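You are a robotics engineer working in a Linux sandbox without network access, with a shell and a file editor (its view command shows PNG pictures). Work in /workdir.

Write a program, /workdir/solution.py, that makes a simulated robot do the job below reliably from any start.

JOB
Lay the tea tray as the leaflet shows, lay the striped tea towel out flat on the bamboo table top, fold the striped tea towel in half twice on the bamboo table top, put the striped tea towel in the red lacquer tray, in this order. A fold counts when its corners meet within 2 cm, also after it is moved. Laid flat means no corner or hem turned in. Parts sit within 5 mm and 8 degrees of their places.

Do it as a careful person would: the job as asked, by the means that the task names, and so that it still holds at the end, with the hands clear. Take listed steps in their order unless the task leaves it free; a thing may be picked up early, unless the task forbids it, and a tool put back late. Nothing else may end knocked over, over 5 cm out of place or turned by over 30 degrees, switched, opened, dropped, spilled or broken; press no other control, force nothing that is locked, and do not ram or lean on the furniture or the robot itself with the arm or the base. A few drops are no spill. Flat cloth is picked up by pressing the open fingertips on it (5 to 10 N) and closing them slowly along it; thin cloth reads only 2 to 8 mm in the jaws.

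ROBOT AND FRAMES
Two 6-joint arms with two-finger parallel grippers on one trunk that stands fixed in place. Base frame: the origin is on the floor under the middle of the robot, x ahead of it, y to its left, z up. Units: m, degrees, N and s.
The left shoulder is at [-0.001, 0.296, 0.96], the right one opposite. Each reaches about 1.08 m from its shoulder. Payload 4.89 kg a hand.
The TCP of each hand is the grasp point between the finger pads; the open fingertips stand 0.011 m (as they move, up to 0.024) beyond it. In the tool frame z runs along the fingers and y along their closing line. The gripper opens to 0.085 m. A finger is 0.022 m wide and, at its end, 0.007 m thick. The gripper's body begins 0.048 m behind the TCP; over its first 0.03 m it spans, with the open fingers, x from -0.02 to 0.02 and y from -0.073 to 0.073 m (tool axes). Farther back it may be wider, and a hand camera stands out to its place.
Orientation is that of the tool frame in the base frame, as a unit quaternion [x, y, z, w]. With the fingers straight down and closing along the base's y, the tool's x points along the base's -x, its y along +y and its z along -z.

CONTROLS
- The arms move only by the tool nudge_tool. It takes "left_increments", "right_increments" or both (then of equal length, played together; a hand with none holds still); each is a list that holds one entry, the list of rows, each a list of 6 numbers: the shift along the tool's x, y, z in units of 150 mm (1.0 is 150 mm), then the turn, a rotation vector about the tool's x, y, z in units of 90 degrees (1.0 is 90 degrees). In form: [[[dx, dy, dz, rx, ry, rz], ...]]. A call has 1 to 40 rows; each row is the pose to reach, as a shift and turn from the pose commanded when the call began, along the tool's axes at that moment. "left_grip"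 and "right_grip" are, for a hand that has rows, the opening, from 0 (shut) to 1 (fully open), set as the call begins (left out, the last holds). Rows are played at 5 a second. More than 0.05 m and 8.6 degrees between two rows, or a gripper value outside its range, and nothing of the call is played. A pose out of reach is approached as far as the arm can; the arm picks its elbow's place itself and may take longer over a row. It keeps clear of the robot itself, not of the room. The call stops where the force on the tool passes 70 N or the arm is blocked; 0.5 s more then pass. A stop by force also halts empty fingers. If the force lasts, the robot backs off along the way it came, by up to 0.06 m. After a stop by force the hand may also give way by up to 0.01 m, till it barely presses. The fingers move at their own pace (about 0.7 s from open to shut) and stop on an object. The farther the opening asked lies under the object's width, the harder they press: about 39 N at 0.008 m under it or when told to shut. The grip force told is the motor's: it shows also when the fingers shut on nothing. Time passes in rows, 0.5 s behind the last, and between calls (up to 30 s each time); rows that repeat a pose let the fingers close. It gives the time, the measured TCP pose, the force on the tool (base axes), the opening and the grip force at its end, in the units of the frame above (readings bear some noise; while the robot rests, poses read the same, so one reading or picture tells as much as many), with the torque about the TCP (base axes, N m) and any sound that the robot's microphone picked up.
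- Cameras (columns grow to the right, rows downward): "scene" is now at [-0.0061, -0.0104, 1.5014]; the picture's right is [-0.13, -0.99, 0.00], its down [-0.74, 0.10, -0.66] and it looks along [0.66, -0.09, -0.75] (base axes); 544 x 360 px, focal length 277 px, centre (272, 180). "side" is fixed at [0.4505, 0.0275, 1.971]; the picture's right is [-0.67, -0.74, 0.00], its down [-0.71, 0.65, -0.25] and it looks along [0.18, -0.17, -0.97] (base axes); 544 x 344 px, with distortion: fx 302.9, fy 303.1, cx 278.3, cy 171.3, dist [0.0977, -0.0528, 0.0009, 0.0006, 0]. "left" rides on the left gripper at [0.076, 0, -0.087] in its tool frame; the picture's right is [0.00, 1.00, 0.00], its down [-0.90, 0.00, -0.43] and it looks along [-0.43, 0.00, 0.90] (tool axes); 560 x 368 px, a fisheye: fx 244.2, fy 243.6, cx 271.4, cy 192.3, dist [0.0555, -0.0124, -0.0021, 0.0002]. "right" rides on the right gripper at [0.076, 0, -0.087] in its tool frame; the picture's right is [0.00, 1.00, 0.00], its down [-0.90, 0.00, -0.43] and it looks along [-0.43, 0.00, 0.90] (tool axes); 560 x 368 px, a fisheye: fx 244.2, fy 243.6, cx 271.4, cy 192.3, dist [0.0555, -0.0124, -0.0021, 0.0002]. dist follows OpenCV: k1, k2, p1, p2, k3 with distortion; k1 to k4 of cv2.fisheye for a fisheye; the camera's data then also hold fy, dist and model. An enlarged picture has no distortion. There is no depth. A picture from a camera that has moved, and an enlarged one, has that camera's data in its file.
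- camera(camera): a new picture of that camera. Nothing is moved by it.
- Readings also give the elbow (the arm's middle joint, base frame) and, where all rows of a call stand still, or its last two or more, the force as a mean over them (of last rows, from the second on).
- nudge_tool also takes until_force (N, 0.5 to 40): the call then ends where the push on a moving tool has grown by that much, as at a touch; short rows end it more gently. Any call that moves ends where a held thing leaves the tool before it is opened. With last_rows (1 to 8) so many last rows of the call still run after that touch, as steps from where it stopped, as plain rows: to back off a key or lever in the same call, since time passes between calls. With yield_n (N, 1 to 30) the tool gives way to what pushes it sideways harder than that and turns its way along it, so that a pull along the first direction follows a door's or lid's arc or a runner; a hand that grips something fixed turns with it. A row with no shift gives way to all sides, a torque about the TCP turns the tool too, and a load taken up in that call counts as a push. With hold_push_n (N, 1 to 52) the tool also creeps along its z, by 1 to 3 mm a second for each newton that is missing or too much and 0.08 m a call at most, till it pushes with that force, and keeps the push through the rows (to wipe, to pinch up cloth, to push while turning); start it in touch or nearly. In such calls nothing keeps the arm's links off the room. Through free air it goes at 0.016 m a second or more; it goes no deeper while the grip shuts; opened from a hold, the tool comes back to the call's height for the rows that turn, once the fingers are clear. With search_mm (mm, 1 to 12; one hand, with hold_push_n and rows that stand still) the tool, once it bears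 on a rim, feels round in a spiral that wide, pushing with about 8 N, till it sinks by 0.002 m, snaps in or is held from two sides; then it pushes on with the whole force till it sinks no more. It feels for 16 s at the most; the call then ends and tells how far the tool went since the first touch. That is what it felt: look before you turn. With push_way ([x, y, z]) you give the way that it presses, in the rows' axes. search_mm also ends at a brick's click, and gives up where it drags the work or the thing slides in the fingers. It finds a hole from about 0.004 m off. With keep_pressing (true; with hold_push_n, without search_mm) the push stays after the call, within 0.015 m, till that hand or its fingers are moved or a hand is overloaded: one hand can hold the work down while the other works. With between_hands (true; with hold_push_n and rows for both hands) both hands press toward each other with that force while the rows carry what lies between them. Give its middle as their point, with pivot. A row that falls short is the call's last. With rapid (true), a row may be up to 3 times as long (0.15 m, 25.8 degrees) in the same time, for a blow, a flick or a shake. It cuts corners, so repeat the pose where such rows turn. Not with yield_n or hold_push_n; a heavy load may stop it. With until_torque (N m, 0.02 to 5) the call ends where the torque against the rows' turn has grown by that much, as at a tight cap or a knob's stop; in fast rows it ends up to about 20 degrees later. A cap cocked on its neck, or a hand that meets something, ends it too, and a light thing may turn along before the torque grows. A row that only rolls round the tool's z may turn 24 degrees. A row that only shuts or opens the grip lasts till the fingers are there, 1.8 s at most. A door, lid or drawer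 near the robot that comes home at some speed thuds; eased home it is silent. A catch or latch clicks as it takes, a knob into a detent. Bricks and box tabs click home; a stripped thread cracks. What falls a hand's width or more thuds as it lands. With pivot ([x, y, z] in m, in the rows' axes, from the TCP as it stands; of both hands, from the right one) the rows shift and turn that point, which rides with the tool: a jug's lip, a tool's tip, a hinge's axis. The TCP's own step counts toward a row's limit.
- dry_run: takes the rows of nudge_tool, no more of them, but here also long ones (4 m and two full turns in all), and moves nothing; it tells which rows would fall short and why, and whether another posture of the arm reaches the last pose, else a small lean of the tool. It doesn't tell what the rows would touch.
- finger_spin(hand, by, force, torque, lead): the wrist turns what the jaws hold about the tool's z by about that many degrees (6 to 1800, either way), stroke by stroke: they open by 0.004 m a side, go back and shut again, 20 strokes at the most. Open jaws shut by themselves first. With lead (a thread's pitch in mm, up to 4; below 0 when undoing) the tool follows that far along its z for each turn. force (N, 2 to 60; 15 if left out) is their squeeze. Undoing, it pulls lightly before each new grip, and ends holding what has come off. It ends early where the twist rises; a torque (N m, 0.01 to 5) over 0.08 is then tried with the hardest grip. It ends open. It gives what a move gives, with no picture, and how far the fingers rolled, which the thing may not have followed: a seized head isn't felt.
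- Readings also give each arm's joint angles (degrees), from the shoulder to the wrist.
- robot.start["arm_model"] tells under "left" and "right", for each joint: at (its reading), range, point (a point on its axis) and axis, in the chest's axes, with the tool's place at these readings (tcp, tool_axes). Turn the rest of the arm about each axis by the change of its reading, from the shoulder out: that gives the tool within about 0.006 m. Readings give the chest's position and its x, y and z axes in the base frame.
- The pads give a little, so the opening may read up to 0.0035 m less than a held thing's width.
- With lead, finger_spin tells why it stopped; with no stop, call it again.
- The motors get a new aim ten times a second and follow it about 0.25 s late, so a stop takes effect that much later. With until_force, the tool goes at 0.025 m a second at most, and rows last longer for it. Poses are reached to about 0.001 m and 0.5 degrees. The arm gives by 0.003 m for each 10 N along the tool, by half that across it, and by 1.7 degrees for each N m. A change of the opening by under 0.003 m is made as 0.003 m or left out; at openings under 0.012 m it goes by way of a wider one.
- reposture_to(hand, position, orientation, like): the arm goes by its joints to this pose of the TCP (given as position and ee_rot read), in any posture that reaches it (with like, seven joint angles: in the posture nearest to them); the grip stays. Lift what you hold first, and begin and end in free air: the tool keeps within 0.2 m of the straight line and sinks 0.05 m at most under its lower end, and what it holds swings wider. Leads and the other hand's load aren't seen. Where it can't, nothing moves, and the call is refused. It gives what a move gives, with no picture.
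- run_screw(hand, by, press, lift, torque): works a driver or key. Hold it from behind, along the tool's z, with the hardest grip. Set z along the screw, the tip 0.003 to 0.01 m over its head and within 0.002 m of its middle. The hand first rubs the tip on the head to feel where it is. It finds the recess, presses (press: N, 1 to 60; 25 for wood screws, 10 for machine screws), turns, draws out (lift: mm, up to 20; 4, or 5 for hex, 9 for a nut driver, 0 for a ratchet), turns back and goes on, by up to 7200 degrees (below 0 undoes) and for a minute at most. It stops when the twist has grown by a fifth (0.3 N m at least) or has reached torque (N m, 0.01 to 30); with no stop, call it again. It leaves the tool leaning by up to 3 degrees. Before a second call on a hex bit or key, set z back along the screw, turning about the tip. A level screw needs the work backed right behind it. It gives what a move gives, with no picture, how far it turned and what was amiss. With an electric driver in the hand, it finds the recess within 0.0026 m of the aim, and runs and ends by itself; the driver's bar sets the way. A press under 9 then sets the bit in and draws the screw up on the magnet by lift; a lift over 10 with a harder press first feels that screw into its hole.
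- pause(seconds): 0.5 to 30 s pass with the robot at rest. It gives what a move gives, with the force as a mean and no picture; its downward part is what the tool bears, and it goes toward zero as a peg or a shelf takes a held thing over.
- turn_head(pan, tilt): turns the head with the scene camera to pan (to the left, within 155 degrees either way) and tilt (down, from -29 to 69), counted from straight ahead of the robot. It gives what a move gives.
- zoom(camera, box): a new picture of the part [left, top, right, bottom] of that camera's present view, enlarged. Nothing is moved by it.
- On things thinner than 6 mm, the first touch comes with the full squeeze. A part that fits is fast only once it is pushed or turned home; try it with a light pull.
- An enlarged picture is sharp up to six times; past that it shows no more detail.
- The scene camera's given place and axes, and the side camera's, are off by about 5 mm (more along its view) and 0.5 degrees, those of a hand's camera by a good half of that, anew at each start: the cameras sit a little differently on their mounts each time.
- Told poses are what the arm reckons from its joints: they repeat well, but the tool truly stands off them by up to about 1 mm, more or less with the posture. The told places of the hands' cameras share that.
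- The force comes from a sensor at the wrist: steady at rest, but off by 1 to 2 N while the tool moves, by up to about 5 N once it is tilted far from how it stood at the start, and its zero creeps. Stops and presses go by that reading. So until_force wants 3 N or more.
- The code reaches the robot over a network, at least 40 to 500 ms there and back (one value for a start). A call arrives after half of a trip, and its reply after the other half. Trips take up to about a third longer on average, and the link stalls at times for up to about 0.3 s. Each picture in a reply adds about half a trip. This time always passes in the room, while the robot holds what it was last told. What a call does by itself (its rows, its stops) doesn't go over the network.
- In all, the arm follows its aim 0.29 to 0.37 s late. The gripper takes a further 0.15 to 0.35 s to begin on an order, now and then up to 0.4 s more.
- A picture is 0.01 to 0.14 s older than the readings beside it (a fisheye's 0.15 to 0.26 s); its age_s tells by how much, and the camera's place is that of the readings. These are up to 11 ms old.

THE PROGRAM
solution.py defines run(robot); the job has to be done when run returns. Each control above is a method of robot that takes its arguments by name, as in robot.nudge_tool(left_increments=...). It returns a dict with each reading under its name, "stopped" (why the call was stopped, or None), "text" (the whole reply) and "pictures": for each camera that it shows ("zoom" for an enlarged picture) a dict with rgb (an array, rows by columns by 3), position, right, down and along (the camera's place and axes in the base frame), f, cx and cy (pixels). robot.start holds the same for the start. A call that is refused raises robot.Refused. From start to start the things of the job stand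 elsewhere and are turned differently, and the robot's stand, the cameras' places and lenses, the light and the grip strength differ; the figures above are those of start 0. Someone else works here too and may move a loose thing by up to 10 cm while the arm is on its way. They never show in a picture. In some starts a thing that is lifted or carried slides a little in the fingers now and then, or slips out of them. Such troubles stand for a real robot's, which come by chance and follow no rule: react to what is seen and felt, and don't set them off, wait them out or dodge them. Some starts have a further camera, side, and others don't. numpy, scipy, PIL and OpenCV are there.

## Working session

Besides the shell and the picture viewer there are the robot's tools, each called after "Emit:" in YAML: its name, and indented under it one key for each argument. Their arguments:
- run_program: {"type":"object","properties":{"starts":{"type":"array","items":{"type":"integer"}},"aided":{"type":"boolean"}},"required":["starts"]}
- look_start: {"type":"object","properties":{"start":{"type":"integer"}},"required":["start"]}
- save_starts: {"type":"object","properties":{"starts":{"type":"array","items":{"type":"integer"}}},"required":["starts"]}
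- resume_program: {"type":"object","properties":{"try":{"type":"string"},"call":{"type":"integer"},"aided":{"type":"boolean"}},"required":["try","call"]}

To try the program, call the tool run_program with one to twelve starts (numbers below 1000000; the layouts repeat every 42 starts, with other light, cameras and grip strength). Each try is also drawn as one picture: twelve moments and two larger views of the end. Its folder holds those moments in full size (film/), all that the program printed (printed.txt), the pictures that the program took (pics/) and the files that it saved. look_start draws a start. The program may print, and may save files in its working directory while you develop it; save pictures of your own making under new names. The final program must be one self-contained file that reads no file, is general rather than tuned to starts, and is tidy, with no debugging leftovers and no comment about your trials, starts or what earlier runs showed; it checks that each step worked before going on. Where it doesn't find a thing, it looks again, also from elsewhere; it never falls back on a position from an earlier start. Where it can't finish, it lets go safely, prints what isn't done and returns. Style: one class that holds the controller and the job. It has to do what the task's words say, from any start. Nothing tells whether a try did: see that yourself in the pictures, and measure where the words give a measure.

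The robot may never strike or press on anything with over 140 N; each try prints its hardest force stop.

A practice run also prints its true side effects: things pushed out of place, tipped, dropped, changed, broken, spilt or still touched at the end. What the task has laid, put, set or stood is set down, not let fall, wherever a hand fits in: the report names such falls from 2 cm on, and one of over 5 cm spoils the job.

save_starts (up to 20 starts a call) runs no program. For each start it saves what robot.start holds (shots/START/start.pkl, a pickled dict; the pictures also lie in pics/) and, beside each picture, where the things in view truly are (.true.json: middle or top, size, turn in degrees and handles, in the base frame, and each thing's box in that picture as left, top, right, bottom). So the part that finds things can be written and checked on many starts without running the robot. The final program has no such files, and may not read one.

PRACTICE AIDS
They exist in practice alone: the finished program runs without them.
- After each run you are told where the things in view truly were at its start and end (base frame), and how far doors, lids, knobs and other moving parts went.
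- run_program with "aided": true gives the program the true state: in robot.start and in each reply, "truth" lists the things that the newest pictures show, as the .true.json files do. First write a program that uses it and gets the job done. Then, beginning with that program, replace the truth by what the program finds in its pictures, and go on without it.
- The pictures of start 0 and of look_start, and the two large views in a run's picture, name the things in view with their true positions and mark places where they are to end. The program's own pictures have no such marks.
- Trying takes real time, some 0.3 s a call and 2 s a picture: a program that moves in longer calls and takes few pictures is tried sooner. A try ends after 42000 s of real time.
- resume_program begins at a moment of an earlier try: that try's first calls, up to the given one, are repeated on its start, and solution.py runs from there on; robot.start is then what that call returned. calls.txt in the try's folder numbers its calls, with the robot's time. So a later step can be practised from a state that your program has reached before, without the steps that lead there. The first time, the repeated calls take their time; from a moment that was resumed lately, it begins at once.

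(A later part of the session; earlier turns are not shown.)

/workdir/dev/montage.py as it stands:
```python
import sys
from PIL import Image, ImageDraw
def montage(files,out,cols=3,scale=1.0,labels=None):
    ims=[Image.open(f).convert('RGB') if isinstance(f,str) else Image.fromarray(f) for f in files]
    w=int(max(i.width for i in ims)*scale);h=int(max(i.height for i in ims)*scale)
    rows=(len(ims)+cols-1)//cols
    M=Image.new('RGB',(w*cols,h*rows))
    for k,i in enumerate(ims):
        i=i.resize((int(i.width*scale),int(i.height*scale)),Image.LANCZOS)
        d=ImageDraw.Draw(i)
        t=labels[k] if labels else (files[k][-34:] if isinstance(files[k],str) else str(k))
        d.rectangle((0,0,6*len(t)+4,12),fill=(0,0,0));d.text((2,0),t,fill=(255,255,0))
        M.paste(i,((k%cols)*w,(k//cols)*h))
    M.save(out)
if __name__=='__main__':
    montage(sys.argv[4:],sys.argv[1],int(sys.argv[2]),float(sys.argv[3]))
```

```bash
cd /workdir && cat src/25_teavision.py src/50_tea.py
```

```text
def find_table(pic):
    """The x of the table's front edge and the y of its right edge, which stands at the wall."""
    points = grid((0.65, -0.25), (0.45, 0.65), 0.002, TABLE)
    tone, seen = sample(pic, points)
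    wood = materials(tone)["wood"] & seen
    top = largest(grown(grown(wood, -12), 12))
    edges = []
    for axis in (0, 1):
        border = top & np.roll(seen & ~top, 1, axis) & np.roll(seen & ~wood, 6, axis)
        votes = ndimage.gaussian_filter1d(border.sum(1 - axis).astype(float), 1.5)
        edges.append(points[0, 0, axis] + (votes.argmax() - 0.5) * 0.002 if votes.max() > 12 else None)
    return edges


def on_tray(tray, local, height):
    """Base-frame places of points given in the axes of the tea tray (x, y, heading)."""
    flat = tray[:2] + np.atleast_2d(local) @ rot(Z, tray[2])[:2, :2].T
    return np.c_[flat, np.full(len(flat), TABLE + height)]


def place_of(tray, slot):
    _, recess, height = PLACES[slot]
    return on_tray(tray, RECESSES[recess], height)[0]


def raised(pic, foot, height):
    """Where a part stands that is seen at a foot on the table, if in truth it stands that much higher."""
    eye = pic["position"]
    return vec(foot[:2] + (eye - foot)[:2] * height / (eye[2] - TABLE - 0.03), TABLE + height)


def find_tea_tray(pic, parts=(), was=None):
    """The tea tray's rough place (x, y, heading), by the pattern of its recesses and of the parts in them."""
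    points = grid((0.7, -0.25), (0.35, 0.55), 0.002, TABLE + TRAY_TOP)
    tone, seen = sample(pic, points)
    dark = seen & (tone[..., 0] < 0.72 * cv2.morphologyEx(tone[..., 0], cv2.MORPH_CLOSE, disc(17)))
    large, small = (np.reshape(round_spots(dark, points, RECESS_RADII[cups], 0.6) + [
        raised(pic, foot, RECESS_FLOOR) for kind, foot in parts if (kind == "cup") == cups], (-1, 3))[:, :2]
        for cups in (0, 1))
    best = (0.03, None)
    for angle in range(-180, 180) if was is None else was[2] + np.arange(-50, 51):
        middles = [s - p for s, p in zip((large, small, small, small), RECESSES @ rot(Z, angle)[:2, :2].T)]
        for middle in np.vstack(middles[:2]):
            hits = np.array([m[norm(m - middle).argmin()] for m in middles if len(m)])
            hits = hits[norm(hits - middle) < 0.011]
            if len(hits) == 4 or len(hits) == 3 and was is not None and norm(middle - was[:2]) < 0.12:
                cost = norm(hits - hits.mean(0)).sum() + 0.02 * (4 - len(hits))
                best = min(best, (cost, vec(hits.mean(0), angle)), key=lambda b: b[0])
    return best[1]


def fit_tray(tray, marks):
    """The tray's place that best fits some measured middles, given by the numbers of their recesses."""
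    def misses(v):
        return np.ravel([(on_tray(v, RECESSES[i], 0)[0] - mark)[:2] for i, mark in marks.items()])

    return optimize.least_squares(misses, tray, x_scale=(0.001, 0.001, 1)).x


def tray_shift(tray, other):
    return norm(on_tray(tray, RECESSES, 0) - on_tray(other, RECESSES, 0)).max()


def find_recesses(pic, tray, reach=0.012):
    """The middles of those recesses that lie open in a picture, by their numbers."""
    rings = [fit_ring(pic, p, r, lambda tone: np.log(tone[..., 0] + 0.3), reach)
             for p, r in zip(on_tray(tray, RECESSES, TRAY_TOP), RECESS_RADII)]
    return {i: ring[0] for i, ring in enumerate(rings) if ring and abs(ring[1] - RECESS_RADII[i]) < 0.0015}


def fit_mount(pics, tray):
    """How a hand's camera sits on its mount, and the tray's place, from several views of the recesses."""
    views = [(pic, i, project(pic, p)) for pic in pics for i, p in find_recesses(pic, tray).items()]
    if len(views) < 3 * len(pics):
        return None

    def misses(v):
        places = on_tray(tray + v[6:], RECESSES, TRAY_TOP)
        angles = [(project(remounted(pic, v[:6]), places[i]) - pixel) / pic["f"] for pic, i, pixel in views]
        return vec(np.ravel(angles) / 0.001, v[:3] / 0.004, v[3:6] / 0.005)

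    fit = optimize.least_squares(misses, np.zeros(9), loss="soft_l1", x_scale=vec(np.full(8, 0.003), 1))
    return (fit.x[:6], tray + fit.x[6:]) if np.abs(fit.fun).max() < 8 else None


def find_parts(pic, area):
    """Rough places of the tea things within an area (front, back, right, left): (kind, foot)."""
    def view(height):
        points = grid((np.mean(area[:2]), np.mean(area[2:])), np.diff(area)[::2] / 2 + 0.05, 0.002, TABLE + height)
        tone, seen = sample(pic, points)
        x, y = points[..., 0], points[..., 1]
        inside = (x > area[0] + 0.005) & (x < area[1]) & (y > area[2] + 0.012) & (y < area[3])
        return points, {k: m & seen for k, m in materials(tone).items()}, inside & grown(seen, -8)

    points, made, inside = view(0.033)
    cups = round_spots(made["pale"] & ~grown(made["teal"], 1), points, 0.025, 0.55, inside)
    lacquer = grown(grown(made["red"], -20), 32)
    pots = round_spots(made["clay"] & ~lacquer, points, 0.034, 0.62, inside)
    points, made, inside = view(0.011)
    lids = round_spots(made["clay"] & ~lacquer, points, 0.0245, 0.55, inside)
    depth = [np.percentile(sample(pic, grid(p, 0.016, 0.002, TABLE + 0.055))[0][..., 0], 30) for p in pots]
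    pots = [pots[i] for i in np.argsort(depth)[:1]]
    lids = [p for p in lids if all(norm(p[:2] - q[:2]) > 0.045 for q in pots)]
    return [(kind, vec(p[:2], TABLE)) for kind, spots in (("teapot", pots), ("lid", lids), ("cup", cups)) for p in spots]


def find_knob(pic, foot, reach):
    """The exact place of the lid's foot, by the round edges of its knob, or None."""
    step, top = 0.0004, foot + 0.0265 * Z
    points = grid(top, 0.026, step, top[2])
    tone, seen = sample(pic, points)
    gx, gy = np.gradient(cv2.GaussianBlur(np.log(tone.sum(-1)), (0, 0), 1.0))
    edges = ((gx + 1j * gy) * grown(seen, -2)) ** 2
    edges /= np.abs(edges) + np.percentile(np.abs(edges), 85) + 1e-12
    x, y = np.mgrid[-25:26, -25:26] * step
    band = np.abs(np.hypot(x, y) - 0.0062) < 0.0017
    kernel = band * np.exp(2j * np.arctan2(y, x)) / band.sum()
    votes = cv2.filter2D(edges.real, -1, kernel.real) + cv2.filter2D(edges.imag, -1, kernel.imag)
    votes *= norm(points - top) < reach
    return vec(points.reshape(-1, 3)[votes.argmax(), :2], foot[2]) if votes.max() > 0.28 else None


def measure_part(pic, kind, foot, reach=0.012, held=False):
    """The exact place of a part's foot; the height of a held part follows from how large it looks."""
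    if kind == "lid" and foot[2] > TABLE + LID_SEAT:
        return find_knob(pic, foot, reach)
    radius, height = PARTS[kind]["ring"]
    shade = {"teapot": lambda tone: np.log(tone[..., 0] + 0.1), "lid": lambda tone: -clay_share(tone),
             "cup": lambda tone: -np.log(tone[..., 2] + 0.1) - hues(tone)[0]}[kind]
    ring = fit_ring(pic, foot + height * Z, radius, shade, reach)
    if ring is None or abs(ring[1] - radius) > 0.0025:
        return None
    scale = radius / ring[1] if held else 1.0
    return pic["position"] + (ring[0] - pic["position"]) * scale - height * Z


def teapot_limbs(foot, spout):
    """Spout and handle as balls (middle, radius), for a spout that points to that heading."""
    balls = np.vstack([np.linspace(a, b, 6) for limb in (SPOUT, HANDLE) for a, b in zip(limb, limb[1:])])
    return [(foot + vec(towards(spout) * out, up), radius) for out, up, radius in balls]


def find_spout(pics, foot):
    """The heading of the teapot's spout, and by how much (mm2) it fits better than the opposite one."""
    step, headings = 0.0007, np.arange(-180, 180, 1.5)
    points = grid(foot, 0.095, step, foot[2] + 0.03)
    body = [(foot + h * Z, np.interp(h, (0.006, 0.017, 0.038, 0.052), (0.023, 0.034, 0.034, 0.024)))
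            for h in np.arange(0, 0.056, 0.003)]

    def outline(eye, balls):
        mask = np.zeros(points.shape[:2], np.uint8)
        for middle, radius in balls:
            scale = (eye[2] - points[0, 0, 2]) / (eye[2] - middle[2])
            i, j, _ = (eye + (middle - eye) * scale - points[0, 0]) / step * 16
            cv2.circle(mask, (int(j), int(i)), int(radius * scale / step * 16), 1, -1, shift=4)
        return mask > 0

    scores = np.zeros(len(headings))
    for pic in pics:
        tone, seen = sample(pic, points)
        gain = (2 * clay_share(tone) - 0.8) * (seen & ~outline(pic["position"], body))
        scores += [gain[outline(pic["position"], teapot_limbs(foot, a))].sum() for a in headings]
    scores = ndimage.gaussian_filter1d(scores, 1, mode="wrap") * (1000 * step) ** 2
    best = headings[scores.argmax()]
    return best, scores.max() - scores[np.abs(wrap(headings - best)) > 90].max()


def find_leaflet(pic, behind):
    """The x at which the leaflet begins, seen in a picture that shows the table beyond x = behind."""
    points = grid((behind + 0.1, pic["position"][1]), (0.1, 0.4), 0.002, TABLE)
    tone, seen = sample(pic, points)
    made = materials(tone)
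    paper = grown(grown(made["pale"] & seen & ~grown(made["teal"], 8), -2), 2)
    paper &= np.maximum.accumulate(made["wood"] & seen, axis=0)
    return points[paper.sum(1) > 8, 0, 0].min(initial=behind + 0.08)


def map_points():
    return grid((0.7, -0.15), (0.5, 0.7), MAP_STEP, TABLE)


def map_height(heights, points):
    """What a height map holds at some points."""
    cells = np.round((points[..., :2] - (0.2, -0.85)) / MAP_STEP).astype(int)
    return heights[tuple(np.moveaxis(np.clip(cells, 0, np.array(heights.shape) - 1), -1, 0))]


def widened(heights, by):
    return cv2.dilate(heights, disc(by / MAP_STEP))


def hold_pose(kind, foot, yaw, tilt, higher=0.0):
    """The pose of a hand that holds a part, tilted about the line between its pads."""
    width, height = PARTS[kind]["grip"]
    p = pose(foot + height * Z, yaw, towards(yaw) * tilt)
    across, upright = np.abs(towards(90 - tilt))
    beyond = (height - PARTS[kind]["low"] - higher - 0.011 * across) / upright
    return p + vec(axes(p)[:, 2] * (beyond - fingertip(width)), 0, 0, 0)

    # ---------------------------------------------------------------- the workplace

    def off_wall(self, hand, p, opening=OPEN):
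        """The pose, moved away from the wall if it lies too near it."""
        for _ in range(3):
            room = self.wall_room(hand, p, opening)
            if room is None or room > WALL_MARGIN / 2:
                break
            p = p + vec(0, WALL_MARGIN - room, 0, 0, 0, 0)
        return p

    def route(self, hand, target, height=TRAVEL):
        """A way for an empty hand: up to a safe height, across, and down."""
        ends = [vec(p[:2], max(p[2], height), p[3:]) for p in (self.at(hand), target)]
        across = [self.off_wall(hand, p, self.opening(hand)) for p in np.linspace(*ends, 7)[1:-1]]
        return [ends[0], *across, ends[1], target]

    def travel(self, targets, height=TRAVEL, **how):
        stopped = self.move({h: self.route(h, p, height) for h, p in targets.items()}, hold=1, **how)
        if stopped:
            raise RuntimeError(f"a hand was stopped on its way ({stopped})")

    def find_workplace(self):
        """Finds the table's edges, the leaflet and the tea tray, and how the right camera sits."""
        self.travel({"left": LEFT_REST, "right": pose((0.6, -0.3, 1.1))})
        for x, y in ((0.6, -0.3), (0.5, -0.3), (0.7, -0.3), (0.55, -0.2)):
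            self.travel({"right": self.leaned("right", vec(x, y, 1.1))})
            self.front, self.wall = find_table(self.look("right"))
            if self.front is not None and self.wall is not None:
                break
        else:
            raise RuntimeError("the table's edges were not found")
        for attempt in range(4):
            pic = self.overview(attempt)
            tray = find_tea_tray(pic)
            views = [] if tray is None else [self.view_tray(tray, yaw) for yaw in (-75, 0, 75)]
            fitted = views and fit_mount(views, tray)
            if fitted:
                self.mount["right"], self.tray = fitted
                pic = remounted(pic, self.mount["right"])
                self.front, self.wall = (old if new is None else new
                                         for old, new in zip((self.front, self.wall), find_table(pic)))
                self.back = find_leaflet(pic, self.tray[0] + TRAY_HALF[1])
                return
        raise RuntimeError("the tea tray was not found")

    def view_tray(self, tray, yaw):
        spot = on_tray(tray, (0.015, 0), TRAY_TOP)[0]
        self.travel({"right": self.leaned("right", spot + vec(0.03 * towards(yaw), 0.15), yaw)}, grip=OPEN)
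        return self.look("right", spot, 0.12)

    def overview(self, attempt=0):
        """A picture of the table's right half, each further attempt from another place."""
        offset = ((0, 0), (-0.04, 0.12), (0.04, -0.05), (0, 0.25))[attempt % 4]
        self.travel({"right": self.leaned("right", vec(vec(self.front + 0.2, self.wall + 0.26) + offset, 1.07))},
                    grip=OPEN)
        return self.look("right")

    def sightings(self, pic):
        return find_parts(pic, vec(self.front, self.back - 0.02, self.wall, self.wall + 0.9))

    def loose_parts(self, pic):
        """The parts that aren't seated, each with its foot on the table, on the tray or in a recess."""
        parts = []
        for kind, foot in self.sightings(pic):
            sunk = raised(pic, foot, RECESS_FLOOR)
            if norm(on_tray(self.tray, RECESSES, RECESS_FLOOR) - sunk).min() < 0.006:
                foot = sunk
            elif self.over_tea_tray(sunk):
                foot = raised(pic, foot, TRAY_TOP)
            if all(norm((foot - seat)[:2]) > 0.02 for seat in self.seated.values()):
                parts.append((kind, foot))
        return parts

    def over_tea_tray(self, points):
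        return (np.abs((points[..., :2] - self.tray[:2]) @ rot(Z, self.tray[2])[:2, :2]) < TRAY_HALF).all(-1)

    def fixtures(self, loose=()):
        """How high the tea tray, the leaflet, the seated parts and some loose ones stand."""
        points = map_points()
        layers = [TRAY_TOP * self.over_tea_tray(points), np.clip(3 * (points[..., 0] - self.back), 0, 0.3)]
        for kind, foot in [*loose, *((PLACES[slot][0], foot) for slot, foot in self.seated.items())]:
            top = foot[2] - TABLE + PARTS[kind]["height"]
            layers.append(top * (norm(points[..., :2] - foot[:2]) < PARTS[kind]["radius"]))
        for middle, radius in teapot_limbs(self.seated[0], self.tray[2]) if 0 in self.seated else []:
            layers.append((middle[2] + radius - TABLE) * (norm(points[..., :2] - middle[:2]) < radius))
        return TABLE + np.max(layers, axis=0)

    def height_map(self, pic, without):
        """How high things stand on the table, leaving out the part whose foot is given."""
        points = map_points()
        tone, seen = sample(pic, points)
        made = materials(tone)
        teal = grown(made["teal"] & seen & (points[..., 0] > self.front), -1)
        cloth = grown(teal, 6) & ~made["wood"]
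        heap = cloth * np.minimum(0.015 + MAP_STEP * ndimage.distance_transform_edt(cloth), 0.08)
        lacquer = 0.02 * grown(grown(made["red"] & seen, -16), 18)
        loose = [part for part in self.loose_parts(pic) if norm(part[1][:2] - without[:2]) > 0.02]
        return np.maximum(self.fixtures(loose), TABLE + np.maximum(heap, lacquer))

    # ---------------------------------------------------------------- the tea tray

    def lay_tea_tray(self):
        """Brings each part to its place, again and again till it is seen to sit there."""
        misses = 0
        for _ in range(30):
            wide = self.overview(misses // 2)
            rough = find_tea_tray(wide, self.sightings(wide), self.tray)
            if misses or rough is None or tray_shift(rough, self.tray) > 0.009:
                self.inspect_tray(self.tray if rough is None else rough)
            slot = min(set(range(len(PLACES))) - set(self.seated), default=None)
            if slot is None:
                return
            found = self.locate(slot, wide, misses)
            misses = 0 if found and self.transfer(slot, *found) and self.sits(slot) else misses + 1
            if misses > 8:
                break
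        raise RuntimeError(f"the {PLACES[slot][0]} could not be set in its place")

    def inspect_tray(self, rough):
        """Measures anew where the tea tray stands, and which parts sit in their places on it."""
        pics = [self.view_tray(rough, yaw) for yaw in (-20, 60)]
        marks, recesses = {}, {}
        for pic in pics:
            recesses.update(find_recesses(pic, rough))
            for slot, (kind, recess, _) in enumerate(PLACES):
                foot = measure_part(pic, kind, place_of(rough, slot), 0.008)
                if foot is not None:
                    marks[recess] = foot
        marks = recesses if len(recesses) > 1 else {**marks, **recesses}
        if len(marks) > 1 and tray_shift(fit_tray(rough, marks), self.tray) > (0.001 if marks is recesses else 0.004):
            self.tray = fit_tray(rough, marks)
        self.seated = {}
        for slot in range(len(PLACES)):
            any(self.sits(slot, pic) for pic in pics)

    def place(self, slot):
        return self.seated[0] + LID_SEAT * Z if slot == 1 and 0 in self.seated else place_of(self.tray, slot)

    def locate(self, slot, wide, attempt):
        """A loose part for a place: its foot, its spout's heading if it has one, and the things round it."""
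        kind = PLACES[slot][0]
        wanted = sum(k == kind and s not in self.seated for s, (k, _, _) in enumerate(PLACES))
        loose = [foot for k, foot in self.loose_parts(wide) if k == kind][:wanted + attempt]
        for rough in sorted(loose, key=lambda foot: norm(foot[:2] - self.tray[:2])) + [self.place(slot)]:
            above = vec(rough[0] + 0.02, max(rough[1], self.wall + 0.12), TRAVEL)
            self.travel({"right": self.leaned("right", above)}, grip=OPEN)
            near = self.look("right", rough + 0.02 * Z, 0.1)
            foot = measure_part(near, kind, rough, 0.02)
            if foot is not None:
                heights = self.height_map(wide, foot)
                return foot, self.spout_heading(near, foot) if kind == "teapot" else None, heights
        return None

    def spout_heading(self, pic, foot):
        """Where spout and handle look too much alike, a view from their side tells them apart."""
        spout, lead = find_spout([pic], foot)
        if lead < 40:
            yaw = wrap(spout + 90, 180)
            above = vec(foot[:2] - 0.04 * towards(yaw), TRAVEL)
            self.travel({"right": self.leaned("right", np.maximum(above, (0, self.wall + 0.13, 0)), yaw)})
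            spout, _ = find_spout([pic, self.look("right", foot + 0.03 * Z, 0.1)], foot)
        return spout

    def sits(self, slot, pic=None):
        """Tells whether a part is seen in its place, and notes it."""
        kind, place = PLACES[slot][0], self.place(slot)
        pic = pic or self.look("right", place + 0.02 * Z, 0.08)
        foot = measure_part(pic, kind, place, 0.008)
        if foot is None and kind == "teapot":
            lid = find_knob(pic, place + LID_SEAT * Z, 0.008)
            foot = None if lid is None else lid - LID_SEAT * Z
        if foot is None or norm(foot - place) > (0.0042 if kind == "teapot" else 0.0036):
            return False
        if kind == "teapot" and abs(wrap(find_spout([pic], foot)[0] - self.tray[2], 180)) > 5.5:
            return False
        self.seated[slot] = foot
        return True

    def plan_transfer(self, kind, foot, spout, heights, place, turn):
        """The poses in which to take and to set down a part; turn None leaves its heading free."""
        opening = PARTS[kind]["grip"][0] + GRIP_PLAY
        yaws = range(-165, 166, 15) if spout is None else [
            wrap(spout + side + off) for side in (0, 180) for off in range(-40, 41, 10)]
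        for margin, higher in ((0.010, 0), (0.005, 0), (0.005, 0.012 * (kind != "lid")), (0.0025, 0)):
            ground, plans = widened(heights, margin), []

            def fits(p):
                hull = p[:3] + hand_hull(opening) @ axes(p).T
                return ((hull[:, 2] > map_height(ground, hull) + 0.001).all()
                        and self.possible("right", p, opening, min(WALL_MARGIN, 2 * margin)))

            for tilt in range(-55, 31, 5):
                takes = [p for p in (hold_pose(kind, foot, yaw, tilt, higher) for yaw in yaws) if fits(p)]
                if turn is None:
                    sets = [p for p in (hold_pose(kind, place, yaw, tilt, higher) for yaw in yaws) if takes and fits(p)]
                    pairs = [(a, b) for a in takes for b in sets]
                else:
                    pairs = [(a, hold_pose(kind, place, wrap(a[3] + turn), tilt, higher)) for a in takes]
                    pairs = [(a, b) for a, b in pairs if fits(b)]
                for a, b in pairs:
                    askew = 0 if spout is None else abs(wrap(a[3] - spout, 180))
                    cost = abs(tilt + 5) + max(tilt, 0) + abs(a[3] - b[3]) / 8 + abs(a[3] - 30) / 15 + askew / 3
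                    plans.append((cost, a, b))
            if plans:
                return min(plans, key=lambda plan: plan[0])[1:]
        return None

    def plan_stopover(self, kind, foot, spout, heights, turn):
        """A free spot away from the wall where a part can be set down and taken anew, with the poses for it."""
        spots = grid((self.front + 0.17, self.wall + 0.35), (0.12, 0.24), 0.015, TABLE).reshape(-1, 3)
        for room in (0.085, 0.07):
            free = spots[map_height(widened(heights, room), spots) < TABLE + 0.002]
            cost = norm(free - foot) + 3 * np.maximum(self.wall + 0.22 - free[:, 1], 0)
            for spot in free[np.argsort(cost)[:6:2]]:
                for share in (1, 0.7, 0.4) if turn else (1,):
                    plan = self.plan_transfer(kind, foot, spout, heights, spot, turn and turn * share)
                    if plan:
                        return spot, plan
        raise RuntimeError(f"the {kind} stands where the hand can't take it")

    def transfer(self, slot, foot, spout, heights):
        """Moves a part toward its place; tells whether it was set down there."""
        kind, place = PLACES[slot][0], self.place(slot)
        width = PARTS[kind]["grip"][0]
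        turn = None if spout is None else wrap(self.tray[2] - spout)
        goal, plan = place, self.plan_transfer(kind, foot, spout, heights, place, turn)
        if plan is None:
            goal, plan = self.plan_stopover(kind, foot, spout, heights, turn)
        take, put = plan
        done = (self.take_part(kind, foot, take)
                and self.carry_part(kind, take[:3] - foot, put, goal, heights)
                and self.set_part_down(kind, put[:3] - goal, goal))
        self.set_grip(["right"], width + GRIP_PLAY)
        self.go("right", self.shifted("right", 0.03 * Z), self.shifted("right", (0, 0.003, 0.08)), speed=0.1, hold=1)
        return done and goal is place

    def take_part(self, kind, foot, take):
        width = PARTS[kind]["grip"][0]
        self.travel({"right": take + vec(0.055 * Z, 0, 0, 0)}, grip=width + GRIP_PLAY)
        exact = measure_part(self.look("right", foot + PARTS[kind]["ring"][1] * Z, 0.05), kind, foot, 0.008)
        if exact is None:
            return False
        take = take + vec(exact - foot, 0, 0, 0)
        self.go("right", take + vec((PARTS[kind]["height"] - PARTS[kind]["low"] + 0.005) * Z, 0, 0, 0), speed=0.1)
        if self.go("right", take, speed=0.025, until_force=5):
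            return False
        self.set_grip(["right"], width - 0.011, hold=4)
        return self.holds(kind)

    def holds(self, kind):
        return abs(self.opening("right") + 0.0015 - PARTS[kind]["grip"][0]) < 0.006

    def carry_part(self, kind, reach, put, goal, heights):
        """Carries the held part upright to just above its goal, low and round what is in the way."""
        start, width = self.at("right"), PARTS[kind]["grip"][0]
        origin = start[:3] - reach
        under_part, under_hand = widened(heights, PARTS[kind]["radius"] + 0.012), widened(heights, 0.012)
        under_limbs = widened(heights, 0.07) - 0.012 if kind == "teapot" else under_part
        turns = np.linspace(0, put[3] - start[3], 31)
        bends = grid((origin + goal) / 2, 0.12, 0.03, TABLE).reshape(-1, 3)
        bends = np.maximum(bends, (self.front + 0.04, min(origin[1], goal[1]), 0))
        tracks = [np.vstack([np.linspace(origin, b, 16), np.linspace(b, goal, 16)[1:]]) for b in bends]
        track = min(tracks, key=lambda t: norm(np.diff(t[:, :2], axis=0)) @ (1 + 100 * (map_height(under_part, t[1:]) - TABLE)))
        path = []
        for spot, turn in zip(track, turns):
            R = rot(Z, turn)
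            p = self.off_wall("right", pose(vec(spot[:2], 0) + R @ reach, start[3] + turn, R[:2, :2] @ start[4:]), width)
            hull, spot = p[:3] + hand_hull(width) @ axes(p).T, p[:3] - R @ reach
            p[2] += 0.012 + max(map_height(under_part, spot), map_height(under_limbs, spot),
                                (map_height(under_hand, hull) - hull[:, 2]).max())
            path.append(p)
        path = np.array(path)
        along = vec(0, np.cumsum(norm(np.diff(path[:, :2], axis=0))))
        path[:, 2] = (path[:, 2] - np.abs(along - along[:, None])).max(1)
        hover = put + vec(HOVER * Z, 0, 0, 0)
        stopped = self.go("right", vec(start[:2], path[0, 2], start[3:]), *path, hover, speed=0.055, hold=1)
        return not stopped and self.holds(kind)

    def set_part_down(self, kind, reach, goal):
        """Sees whether the part has slid in the fingers, and lowers it till it is felt to sink into its seat."""
        foot = self.at("right")[:3] - reach
        if kind != "lid":
            seen = measure_part(self.look("right", foot + PARTS[kind]["ring"][1] * Z, 0.06), kind, foot, held=True)
            if seen is not None and norm(seen - foot) > 0.005:
                foot = seen
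        seated = self.shifted("right", goal - foot)
        for side in (0, 1, -1, 0) if goal[2] > TABLE else (0,):
            aim = seated + vec(side * PARTS[kind]["play"] * towards(seated[3]), 0, 0, 0, 0)
            over = max(self.at("right")[2], aim[2] + 0.012)
            self.go("right", *(vec(p[:2], over, p[3:]) for p in (self.at("right"), aim)), speed=0.03, hold=1)
            self.go("right", aim - vec(0.03 * Z, 0, 0, 0), speed=0.007, until_force=3.5)
            if not self.holds(kind) or self.at("right")[2] < aim[2] + 0.002:
                break
        return self.holds(kind)
```

```bash
cd /workdir && cat dev/mk.sh dev/debug.py dev/hooks.py dev/e9.py dev/e11.py dev/e12.py dev/e16.py
```

```text
cd /workdir; cat src/[0-8]*.py dev/debug.py dev/hooks.py $1 > solution.py; python3 -c "import ast;ast.parse(open('solution.py').read())"


import time, pickle, traceback
np.set_printoptions(precision=4, suppress=True, linewidth=200)
class Dev(TeaJob):
    def __init__(s, robot):
        s.t0 = time.time(); s.n = 0; s.truth = {}; s.tag = ''
        s.note(robot.start)
        super().__init__(robot)
    def note(s, r):
        names = {t['name'] for t in r.get('truth', [])}
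        for n in names: s.truth[n] = [t for t in r['truth'] if t['name'] == n]
    def call(s, name, **kw):
        r = super().call(name, **kw); s.n += 1; s.note(r)
        if r.get('stopped') and 'as much as was asked' not in r['stopped']: s.log('STOP', r['stopped'])
        for k in r:
            if 'sound' in k or 'heard' in k or 'short' in k: s.log(k, r[k])
        return r
    def log(s, *a): print(f"[{s.n}|{s.now['time_s']:.0f}s|{time.time()-s.t0:.0f}]", *a)
    def look(s, hand, *a, **k): return s.keep(super().look(hand, *a, **k), hand)
    def look_ahead(s, *a): return s.keep(super().look_ahead(*a), 'scene')
    def gap(s):
        B=[np.vstack([arm_balls(s.arm[h],s.joints(h)),np.c_[s.frame(h)[0]+hand_hull(s.opening(h))@s.frame(h)[1].T,np.zeros(len(hand_hull(0)))]]) for h in HANDS]
        return (norm(B[0][:,None,:3]-B[1][None,:,:3])-B[0][:,3:]-B[1][:,3]).min()
    def play(s, rows, grip=None, **o):
        r=super().play(rows,grip,**o)
        for h,p in rows.items():
            e=norm(s.at(h)[:3]-p[-1][:3])
            if e>.004 and not o: s.log('SHORT',h,brief(p[-1]),brief(s.at(h)),s.now['text'][:200].replace('\n',' | '))
        if s.gap()<.015: s.log('GAP',s.gap())
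        return r
    def cloth(s,tag):
        t=s.truth.get('striped tea towel')
        if t: s.log('TOWEL',tag,np.round((np.array(t[0]['own_corners'])-(s.front,s.wall,TABLE))*1000).astype(int).tolist(),t[0]['lies_open'],t[0]['top_z'],[s.opening(h) for h in HANDS])
    def snap(s,tag,z=.82):
        old,s.tag=s.tag,'snap'; s.look_ahead(vec(s.front+.17,s.wall+.5,z),.36); s.tag=old; s.cloth(tag)
    def keep(s, pic, hand):
        d = {k: v for k, v in pic.items() if k not in ('tone','rgb','mask')}
        d.update(png=cv2.imencode('.png',np.dstack([pic['rgb'],pic['mask']]))[1], truth=dict(s.truth), hand=hand, tag=s.tag, now={k:v for k,v in s.now.items() if k not in('pictures','truth')})
        pickle.dump(d, open(f'look{s.n:03d}.pkl', 'wb'))
        return pic

def brief(v):
    if isinstance(v, dict): return 'pic' if 'rgb' in v else {k: brief(x) for k, x in v.items()}
    if isinstance(v, np.ndarray): return v.round(4).tolist() if v.size <= 12 else f'arr{v.shape}'
    if isinstance(v, (list, tuple)): return [brief(x) for x in v[:8]]
    if isinstance(v, (float, np.floating)): return round(float(v), 4)
    if isinstance(v, np.bool_): return bool(v)
    return v
def trace(*names):
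    for name in names:
        def wrapit(name=name):
            f = getattr(TeaJob, name)
            def g(s, *a, **k):
                old, s.tag = s.tag, name
                r = f(s, *a, **k); s.tag = old
                s.log(name, brief(a), '->', brief(r)); return r
            setattr(Dev, name, g)
        wrapit()
def tracef(*names):
    for name in names:
        def wrapit(name=name):
            f = globals()[name]
            def g(*a, **k):
                r = f(*a, **k); print('   ', name, brief(a), '->', brief(r)); return r
            globals()[name] = g
        wrapit()
_logfile = open('log.txt', 'w')
_print = print
def print(*a, **k): _print(*a, **k, file=_logfile, flush=True)

import base64, zlib, types
def checkpoint(s, name=''):
    d = {k: v for k, v in s.__dict__.items() if k not in ('robot', 'first', 'now', 't0')}
    pickle.dump(d, open(f'state{s.n:03d}.pkl', 'wb')); s.log('CHECKPOINT', s.n, name)
def resumed(robot):
    first, state = pickle.loads(zlib.decompress(base64.b64decode(BLOB)))
    s = Dev(types.SimpleNamespace(start=first)); s.robot = robot; s.__dict__.update(state)
    s.call('pause', seconds=0.5)
    return s
V={}
trace('take_part','set_part_down','sits','locate','inspect_tray','hang_taut','take_ends','lay_doubled','take_short_edge','draw_over_edge','lay_by_near_edge','lay_by_far_edge','put_towel_down','put_in_tray')
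def carry(s,*a,**k):
    TeaJob.carry(s,*a,**k); s.log('F',[s.now[h+'_force'] for h in HANDS]); s.snap('carry')
def pinch(s,p,*a):
    n=s.n
    try: TeaJob.pinch(s,p,*a)
    finally: s.log('pinch',brief(p),'retry' if s.n-n>5 else '',[s.opening(h) for h in p])
def survey(s,*a):
    old,s.tag=s.tag,'survey'; v=TeaJob.survey(s,*a); s.tag=old; return v
def go(s,h,*p,**k):
    r=TeaJob.go(s,h,*p,**k)
    if k.get('until_force')==3.5: s.log('FELT',round(1000*(s.at(h)[2]-p[-1][2]-.03),1),s.now['right_force'])
    return r
Dev.carry=carry; Dev.pinch=pinch; Dev.survey=survey; Dev.go=go; _lies=lies_as
def lies_as(view,size,tol):
    r=fit_sheet(view); ok=_lies(view,size,tol); S.cloth('check%d'%round(np.log2(TOWEL.prod()/size.prod())))
    S.log('SHEET',ok is not None,r and (np.round(1000*norm(r[0]-np.roll(r[0],-1,0))).tolist(),brief(r[1])),'area %.3f'%(view['towel'].sum()*VIEW_STEP**2/size.prod())); checkpoint(S); return ok
def peek(s,tag,hands=('right',),r=.07):
    old,s.tag=s.tag,tag
    for h in hands: s.look(h,s.tip(h),r)
    s.tag=old; s.cloth(tag); s.log('   tips',[np.round(1000*(s.tip(h)-(s.front,s.wall,TABLE))).tolist() for h in HANDS],[s.now[h+'_force'] for h in HANDS])
def stroke(s,by,n=3,speed=.04,hands=HANDS): s.move({h:[s.shifted(h,by)] for h in hands},speed=speed,hold=2,hold_push_n=n)
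def meet(s,tag):
    c=np.array(s.truth['striped tea towel'][0]['own_corners']); d=norm(c[:,None]-c)[np.triu_indices(4,1)]
    s.log('MEET',tag,np.round(1000*d).astype(int).tolist())
def folded(s,size):
    v=s.survey(); lies_as(v,size,.012); return fit_sheet(v)[0]
Dev.folded=folded
def run(robot):
    global S
    s=S=Dev(robot); g=np.random.default_rng(int(robot.start['pictures']['scene']['rgb'].sum()))
    V.update(corner=float(g.choice([.042,.054])),fold=float(g.choice([.042,.06])),hands=[['left'],HANDS][g.integers(2)],carry=float(g.choice([.06,.08])),attempts=5); s.log('VARIANT',V)
    try:
        s.find_workplace(); s.lay_tea_tray(); checkpoint(s); s.find_lane()
        s.put_in_tray(s.fold_across(s.fold_lengthwise(s.spread_towel()))); s.log('DONE')
    except Exception: print(traceback.format_exc())
def lay_down(s,hands,end,way,length,drag,brush=35):
    middle=np.mean([s.tip(h) for h in hands],axis=0)
    turn=wrap(heading(way)+90-s.at('left')[3],180)
    track=laying_track(end,way,length,drag)
    track=[vec(middle[:2],track[0,2]),(vec(middle[:2],track[0,2])+track[0])/2+0.03*Z,track[0]+0.02*Z,*track]
    leans=brush*np.array([0,0,0,0,.1,.25,.45,.65,.85,1])
    R,paths=rot(Z,turn),{}
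    for hand in hands:
        held,offset=s.at(hand),(s.tip(hand)-middle)*(1,1,0)
        offset=R@(offset-0.0005*unit(offset))
        paths[hand]=[s.leaned(hand,spot+offset,held[3]+turn,R[:2,:2]@held[4:]-l*way[:2],0) for spot,l in zip(track,leans)]
    s.carry({h:p[:3] for h,p in paths.items()},speed=.12,hold=4)
    s.carry({h:p[3:] for h,p in paths.items()},speed=.12); peek(s,'laid',hands)
    s.move({h:[s.shifted(h,.007*Z)] for h in hands},grip=.022,hold=4,speed=.01)
    s.move({h:[s.shifted(h,.03*Z+.03*way)] for h in hands},speed=.06); peek(s,'off',hands,.1)
def fold(s,ends,grips,way,length,spine,opening=.042):
    ridge=unit(ends['left']-ends['right'])
    s.pinch({h:s.pinch_pose(h,ends[h]-0.02*SIDE[h]*ridge,heading(ridge),*grips[h],opening) for h in HANDS},opening); peek(s,'pinched',HANDS)
    lay_down(s,HANDS,vec(spine,TABLE+.006)-opening/2*way,way,length-opening/2,.04)
def run(robot):
    global S
    s=S=resumed(robot)
    try:
        yaws={'left':-90,'right':90}; span=s.tip('left')[1]-s.tip('right')[1]
        track=[*laying_track(vec(s.front+.07,s.lane,TABLE+.02),-X,.30,.04),vec(s.front-.008,s.lane,TABLE+.018)]
        s.move(s.side_by_side(track,span,yaws),speed=.15,hold=1); peek(s,'edge',HANDS)
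        s.set_grip(HANDS,.05,hold=5); peek(s,'open',HANDS)
        s.move({h:[s.shifted(h,.06*Z)] for h in HANDS},speed=.1); s.snap('hang')
        P={h:s.leaned(h,vec(s.front+.25,s.lane+.11*SIDE[h],TABLE+.003),-60*SIDE[h],opening=0) for h in HANDS}
        s.travel({h:p+vec(.02*Z,0,0,0) for h,p in P.items()},TABLE+.08,grip=0)
        s.move({h:[p] for h,p in P.items()},speed=.05); s.set_grip(HANDS,None,hold=3,hold_push_n=3)
        stroke(s,.08*X,speed=.05); s.move({h:[s.shifted(h,.05*Z)] for h in HANDS},speed=.1)
        v=s.survey(); lies_as(v,TOWEL,.012); c=fit_sheet(v)[0]
        fold(s,{'left':c[[0,3]].mean(0),'right':c[[1,2]].mean(0)},{'left':(0,20),'right':(0,0)},-Y,TOWEL[1]/2,vec(s.front+.195,s.lane-.03))
        v=s.survey(); lies_as(v,TOWEL/(1,2),.012); c=fit_sheet(v)[0]; meet(s,'f1')
        fold(s,{'left':c[[2,3]].mean(0),'right':c[[0,1]].mean(0)},ABREAST,-X,TOWEL[0]/2,vec(s.front+.04,s.lane+.04))
        v=s.survey(); lies_as(v,TOWEL/2,.012); meet(s,'f2')
    except Exception: print(traceback.format_exc())
def press(s,P,n=3,**k):
    s.travel({h:p+vec(.02*Z,0,0,0) for h,p in P.items()},TABLE+.07,grip=0)
    s.move({h:[p] for h,p in P.items()},speed=.05); s.set_grip(P,None,hold=3,hold_push_n=n,**k)
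def run(robot):
    global S
    s=S=resumed(robot)
    try:
        yaws={'left':-90,'right':90}; span=s.tip('left')[1]-s.tip('right')[1]
        track=[*laying_track(vec(s.front+.07,s.lane,TABLE+.02),-X,.30,.04),vec(s.front-.008,s.lane,TABLE+.018)]
        s.move(s.side_by_side(track,span,yaws),speed=.15,hold=1)
        s.set_grip(HANDS,.05,hold=3)
        press(s,{h:s.leaned(h,vec(s.front+.25,s.lane+.11*SIDE[h],TABLE+.003),-60*SIDE[h],opening=0) for h in HANDS})
        stroke(s,.08*X,speed=.05)
        s.move({h:[s.shifted(h,.05*Z)] for h in HANDS},speed=.1)
        c=vec(s.front+.02,s.wall+.612); out=unit(vec(-1,1))
        p=s.leaned('left',vec(c-.042*out,TABLE+.0042),-45,opening=0); s.travel({'left':p+vec(.01*Z,0,0,0)},TABLE+.07,grip=0); s.go('left',p,speed=.03,hold=2); peek(s,'on',['left'])
        for i in (.014,.024,.036):
            s.go('left',p+vec(i*out,0,0,0,0),speed=.03,hold=1); peek(s,'s',['left'])
        s.set_grip(['left'],None,hold=8,hold_push_n=6); peek(s,'press',['left'])
        s.go('left',s.shifted('left',.01*Z),s.shifted('left',vec(-.03*out,.02)),speed=.06); peek(s,'up',['left'])
        v=s.survey(); lies_as(v,TOWEL,.012)
    except Exception: print(traceback.format_exc())
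def lay_down(s,hands,end,way,length,drag,brush=35):
    middle=np.mean([s.tip(h) for h in hands],axis=0)
    turn=wrap(heading(way)+90-s.at('left')[3],180)
    track=laying_track(end,way,length,drag)
    track=[vec(middle[:2],track[0,2]),(vec(middle[:2],track[0,2])+track[0])/2+0.03*Z,track[0]+0.02*Z,*track]
    leans=brush*np.array([0,0,0,0,.1,.25,.45,.65,.85,1])
    R,paths=rot(Z,turn),{}
    for hand in hands:
        held,offset=s.at(hand),(s.tip(hand)-middle)*(1,1,0)
        offset=R@(offset-0.0005*unit(offset))
        paths[hand]=[s.leaned(hand,spot+offset,held[3]+turn,R[:2,:2]@held[4:]-l*way[:2],0) for spot,l in zip(track,leans)]
    s.carry({h:p[:3] for h,p in paths.items()},speed=.12,hold=4)
    s.carry({h:p[3:] for h,p in paths.items()},speed=.12)
    s.move({h:[s.shifted(h,.007*Z)] for h in hands},grip=.022,hold=4,speed=.01)
    s.move({h:[s.shifted(h,.03*Z+.03*way)] for h in hands},speed=.06); peek(s,'off',['left'],.1)

FOLD,NIP=.040,.021
def fold2(s,c):
    ends={'left':c[[2,3]].mean(0),'right':c[[0,1]].mean(0)}; ridge=unit(ends['left']-ends['right'])
    P={h:s.pinch_pose(h,ends[h]-.02*SIDE[h]*ridge,heading(ridge),*ABREAST[h],FOLD) for h in HANDS}
    s.travel({h:p+vec(.03*Z,0,0,0) for h,p in P.items()},TABLE+.1,grip=FOLD)
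    for o in (.016,0):
        s.move({h:[p+vec(.002*Z,0,0,0)] for h,p in P.items()},speed=.05); s.set_grip(P,None,hold=3,hold_push_n=8)
        s.set_grip(P,o,hold=5,hold_push_n=8); peek(s,'shut',HANDS,.05)
        if o:
            s.move({h:[p+vec(.012*Z,0,0,0)] for h,p in P.items()},speed=.05,hold=1); s.set_grip(P,FOLD,hold=3); peek(s,'open',HANDS,.05)
    lay_down(s,HANDS,vec(s.front+.12,s.lane+.02,TABLE+.006),-X,TOWEL[0]/2-.03,.04)
def carry1(s,c):
    L=['left']; middle,turn=s.red_tray; w=vec(towards(turn+90),0); M=vec(middle,TABLE)
    s.rest('right'); a=heading(c[1]+c[2]-c[0]-c[3])
    s.travel({'left':tip_pose(vec(c.mean(0),TABLE+.03),a+90,(0,0),OPEN)},TABLE+.1,grip=OPEN)
    s.go('left',s.shifted('left',-.021*Z),speed=.05); s.set_grip(L,None,hold=4,hold_push_n=4)
    p=pose(vec((M-.235*w)[:2],s.at('left')[2]),turn)
    s.go('left',p,speed=.05,turn=25,hold_push_n=4); s.go('left',s.shifted('left',.05*Z),speed=.1)
    v=s.see_towel('left',p[:2],.3,.16); lies_as(v,TOWEL[::-1]/2,.012); meet(s,'turned'); c=fit_sheet(v)[0]
    o=NIP+.009; spot=vec(c[2:].mean(0),TABLE+.001)-(NIP-o/2)*w
    Q=lambda spot,b,o=0:tip_pose(spot,turn,-b*w[:2],o)
    s.travel({'left':Q(spot+.03*Z,8,o)},TABLE+.1,grip=o); s.go('left',Q(spot,8,o),speed=.05,hold=2); peek(s,'press',L,.06)
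    s.set_grip(L,0,hold=5,hold_push_n=4); peek(s,'nip',L,.06)
    s.go('left',Q(M-.11*w+.06*Z,20),speed=.06); peek(s,'lift',L,.12)
    s.go('left',Q(M-.03*w+.05*Z,30),speed=.06); peek(s,'rim',L,.12)
    s.go('left',Q(M+.03*w+.02*Z,35),Q(M+.082*w+.014*Z,35),speed=.06); peek(s,'in',L,.12)
    s.go('left',s.shifted('left',.007*Z),grip=.022,hold=4,speed=.01); s.go('left',s.shifted('left',.04*Z+.01*w),speed=.06)
    lies_as(s.see_towel('left',middle,.35,.17),TOWEL[::-1]/2,.012); meet(s,'tray')
def run(robot):
    global S
    s=S=resumed(robot)
    try:
        fold2(s,fit_sheet(s.survey())[0])
        v=s.survey(); lies_as(v,TOWEL/2,.012); meet(s,'f2'); carry1(s,fit_sheet(v)[0])
    except Exception: print(traceback.format_exc())
```

```bash
cd /workdir && ls runs | tail -30; cat dev/util.py dev/lk2.py dev/sum.py; echo; cat runs/013_start6/log.txt | head -30; ls runs/013_start6
```

```text
012_start1
012_start13
012_start17
012_start21
012_start24
012_start5
012_start8
013_start0
013_start1
013_start13
013_start17
013_start21
013_start3
013_start4
013_start5
013_start6
013_start7
013_start8
013_start9
014_start3
015_start3
016_start3
017_start3
018_start3
019_start3
020_start3
021_start3
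022_start3
023_start3
024_start3
import glob, json, pickle, sys
sys.path.insert(0,'/workdir/dev')
from montage import montage
from PIL import Image
for f in sorted(glob.glob('/workdir/src/[0-3]*.py')): exec(compile(open(f).read(),f,'exec'))
np.set_printoptions(precision=4, suppress=True, linewidth=200)
def truth(i):
    T={}
    for f in glob.glob(f'/workdir/shots/{i}/pics/*.true.json'):
        for t in json.load(open(f))['things']: T[t['name'],tuple(t.get('centre',t.get('top')))]=t
    return list(T.values())
def prep(pic):
    pic['tone']=(pic['rgb'].astype(np.float32)+1)/wood_colour(pic['rgb'],pic['mask']); return pic
def startpic(i,h):
    st=pickle.load(open(f'/workdir/shots/{i}/start.pkl','rb')); pic=st['pictures'][h]
    pic['mask']=unhidden(pic,np.array(st[h+'_position'])+finger_blocks(st[h+'_gripper_width'])@Rotation.from_quat(st[h+'_ee_rot']).as_matrix().T) if h!='scene' else np.ones(pic['rgb'].shape[:2],np.uint8)
    return prep(pic)
def filepic(f):
    pic={k:(np.array(v) if isinstance(v,list) else v) for k,v in json.load(open(f.replace('.png','.json'))).items()}
    pic['rgb']=np.array(Image.open(f).convert('RGB')); pic['mask']=np.ones(pic['rgb'].shape[:2],np.uint8)
    return prep(pic)
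def disp(tone,seen=None):
    im=np.clip(tone*np.array([190,150,95]),0,255).astype(np.uint8)
    if seen is not None: im[~seen]=im[~seen]//2+np.array([60,0,60],np.uint8)
    return im
def flip(im): return np.ascontiguousarray(im[::-1,::-1])
def lookpic(f):
    p=pickle.load(open(f,'rb')); im=cv2.imdecode(p.pop('png'),cv2.IMREAD_UNCHANGED); p['rgb']=np.ascontiguousarray(im[...,:3]); p['mask']=np.ascontiguousarray(im[...,3]); p['file']=f
    return prep(p)
def looks(pat,tag=None):
    out=[]
    for f in sorted(glob.glob(f'/workdir/runs/{pat}/**/look*.pkl',recursive=True)):
        p=lookpic(f)
        if tag is None or p['tag']==tag: out.append(p)
    return out
def drawview(pic,view,marks=(),truthc=None):
    tone,seen=sample(pic,view['points']); im=np.ascontiguousarray(disp(tone,seen)); o=view['points'][0,0,:2]
    px=lambda p:tuple(np.round((np.asarray(p)[:2]-o)/VIEW_STEP).astype(int)[::-1].tolist())
    im[view['towel']&~grown(view['towel'],-1)]=(255,255,0)
    tips=find_tips(view)
    for t,d,f in tips: cv2.line(im,px(t),px(t+.026*d),(255,0,0) if f<1 else (0,0,255),1)
    for c in truthc if truthc is not None else []: cv2.circle(im,px(c),3,(255,0,255),1)
    for m in marks: cv2.circle(im,px(m),2,(0,255,0),-1)
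    im=flip(im)
    for t,d,f in tips:
        u=px(t); cv2.putText(im,'%.1f'%f,(im.shape[1]-u[0]+3,im.shape[0]-u[1]),0,.35,(0,0,0),1)
    return im
# usage: lk2.py cols width run:lo-hi ...
exec(open('/workdir/dev/util.py').read())
a=sys.argv; w=int(a[2]); L=[]
for spec in a[3:]:
    r,g=spec.split(':'); lo,hi=map(int,(g.split('-')*2)[:2])
    L+=[lookpic(f) for f in sorted(glob.glob(f'/workdir/runs/{r.replace("_","_start")}/look*.pkl')) if lo<=int(f.split('look')[-1][:-4])<=hi]
im=lambda p:cv2.resize(p['rgb'],(w,w*p['rgb'].shape[0]//p['rgb'].shape[1]),interpolation=cv2.INTER_AREA)
montage([im(p) for p in L],'view/m.jpg',int(a[1]),1,[p['file'].split('start')[-1][:-4].replace('look','')+' '+p['tag'] for p in L])
import glob,re,sys,numpy as np
for d in sorted(glob.glob('/workdir/runs/'+sys.argv[1]+'*'),key=lambda d:(int(d.split('start')[1]),d)):
    L=open(d+'/log.txt').read().splitlines(); print('==',d.split('/')[-1],*[l.split('VARIANT')[1] for l in L if 'VARIANT' in l],[l.split(']')[0] for l in L if l.startswith('[')][-1]); row=''
    for l in L:
        n=l[1:].split('|')[0]
        if ' pinch {' in l: row+=' p'+'R'*('retry' in l)+'/'.join('%.1f'%(1000*x) for x in eval(l[l.rindex('['):]))
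        if 'TOWEL check' in l:
            row+=' open '+l.split(']]')[1].split()[0]; c=np.array(eval(l[l.index('[['):l.index(']]')+2])); k=l.split('check')[1][0]
            D=np.sort([np.linalg.norm(c[i]-c[j]) for i in range(4) for j in range(i)])
            if k=='1': row+=' FOLD1 %.0f %.0f'%tuple(D[:2])
            if k=='2': row+=' FOLD2 %.0f'%D[-1]+str(np.ptp(c,axis=0))
        if '] hang_taut' in l: row+=' t%.0f'%(1000*float(l.split('->')[1]))
        for a,b in (('] take_ends','ENDS'),('] lay_by_near','NEAR'),('] lay_by_far','FAR')):
            if a in l: row+=' '+b
        if 'SHEET' in l: print('  ',n,row,l.split('SHEET')[1].replace('.0,',',').replace('.0]',']')); row=''
        if 'anew' in l: row+=' !'+l.split(':')[1][:45]
    print('   END',row,[l for l in L if l][-1][:120])

[0|0s|0] VARIANT {'corner': 0.054, 'fold': 0.042, 'hands': ('left', 'right'), 'carry': 0.06, 'attempts': 5}
Traceback (most recent call last):
  File "solution.py", line 1510, in run
    s.find_workplace(); s.lay_tea_tray(); checkpoint(s); s.find_lane()
    ~~~~~~~~~~~~~~~~^^
  File "solution.py", line 857, in find_workplace
    pic = self.overview(attempt)
  File "solution.py", line 878, in overview
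    self.travel({"right": self.leaned("right", vec(vec(self.front + 0.2, self.wall + 0.26) + offset, 1.07))},
                          ~~~~~~~~~~~^^^^^^^^^^^^^^^^^^^^^^^^^^^^^^^^^^^^^^^^^^^^^^^^^^^^^^^^^^^^^^^^^^^^^^
  File "solution.py", line 735, in leaned
    raise RuntimeError(f"the {hand} hand can't reach {np.round(spot, 2)}")
RuntimeError: the right hand can't reach [0.74 0.46 1.07]

calls.txt
film
film.png
log.txt
look003.pkl
pics
printed.txt
solution.py
```

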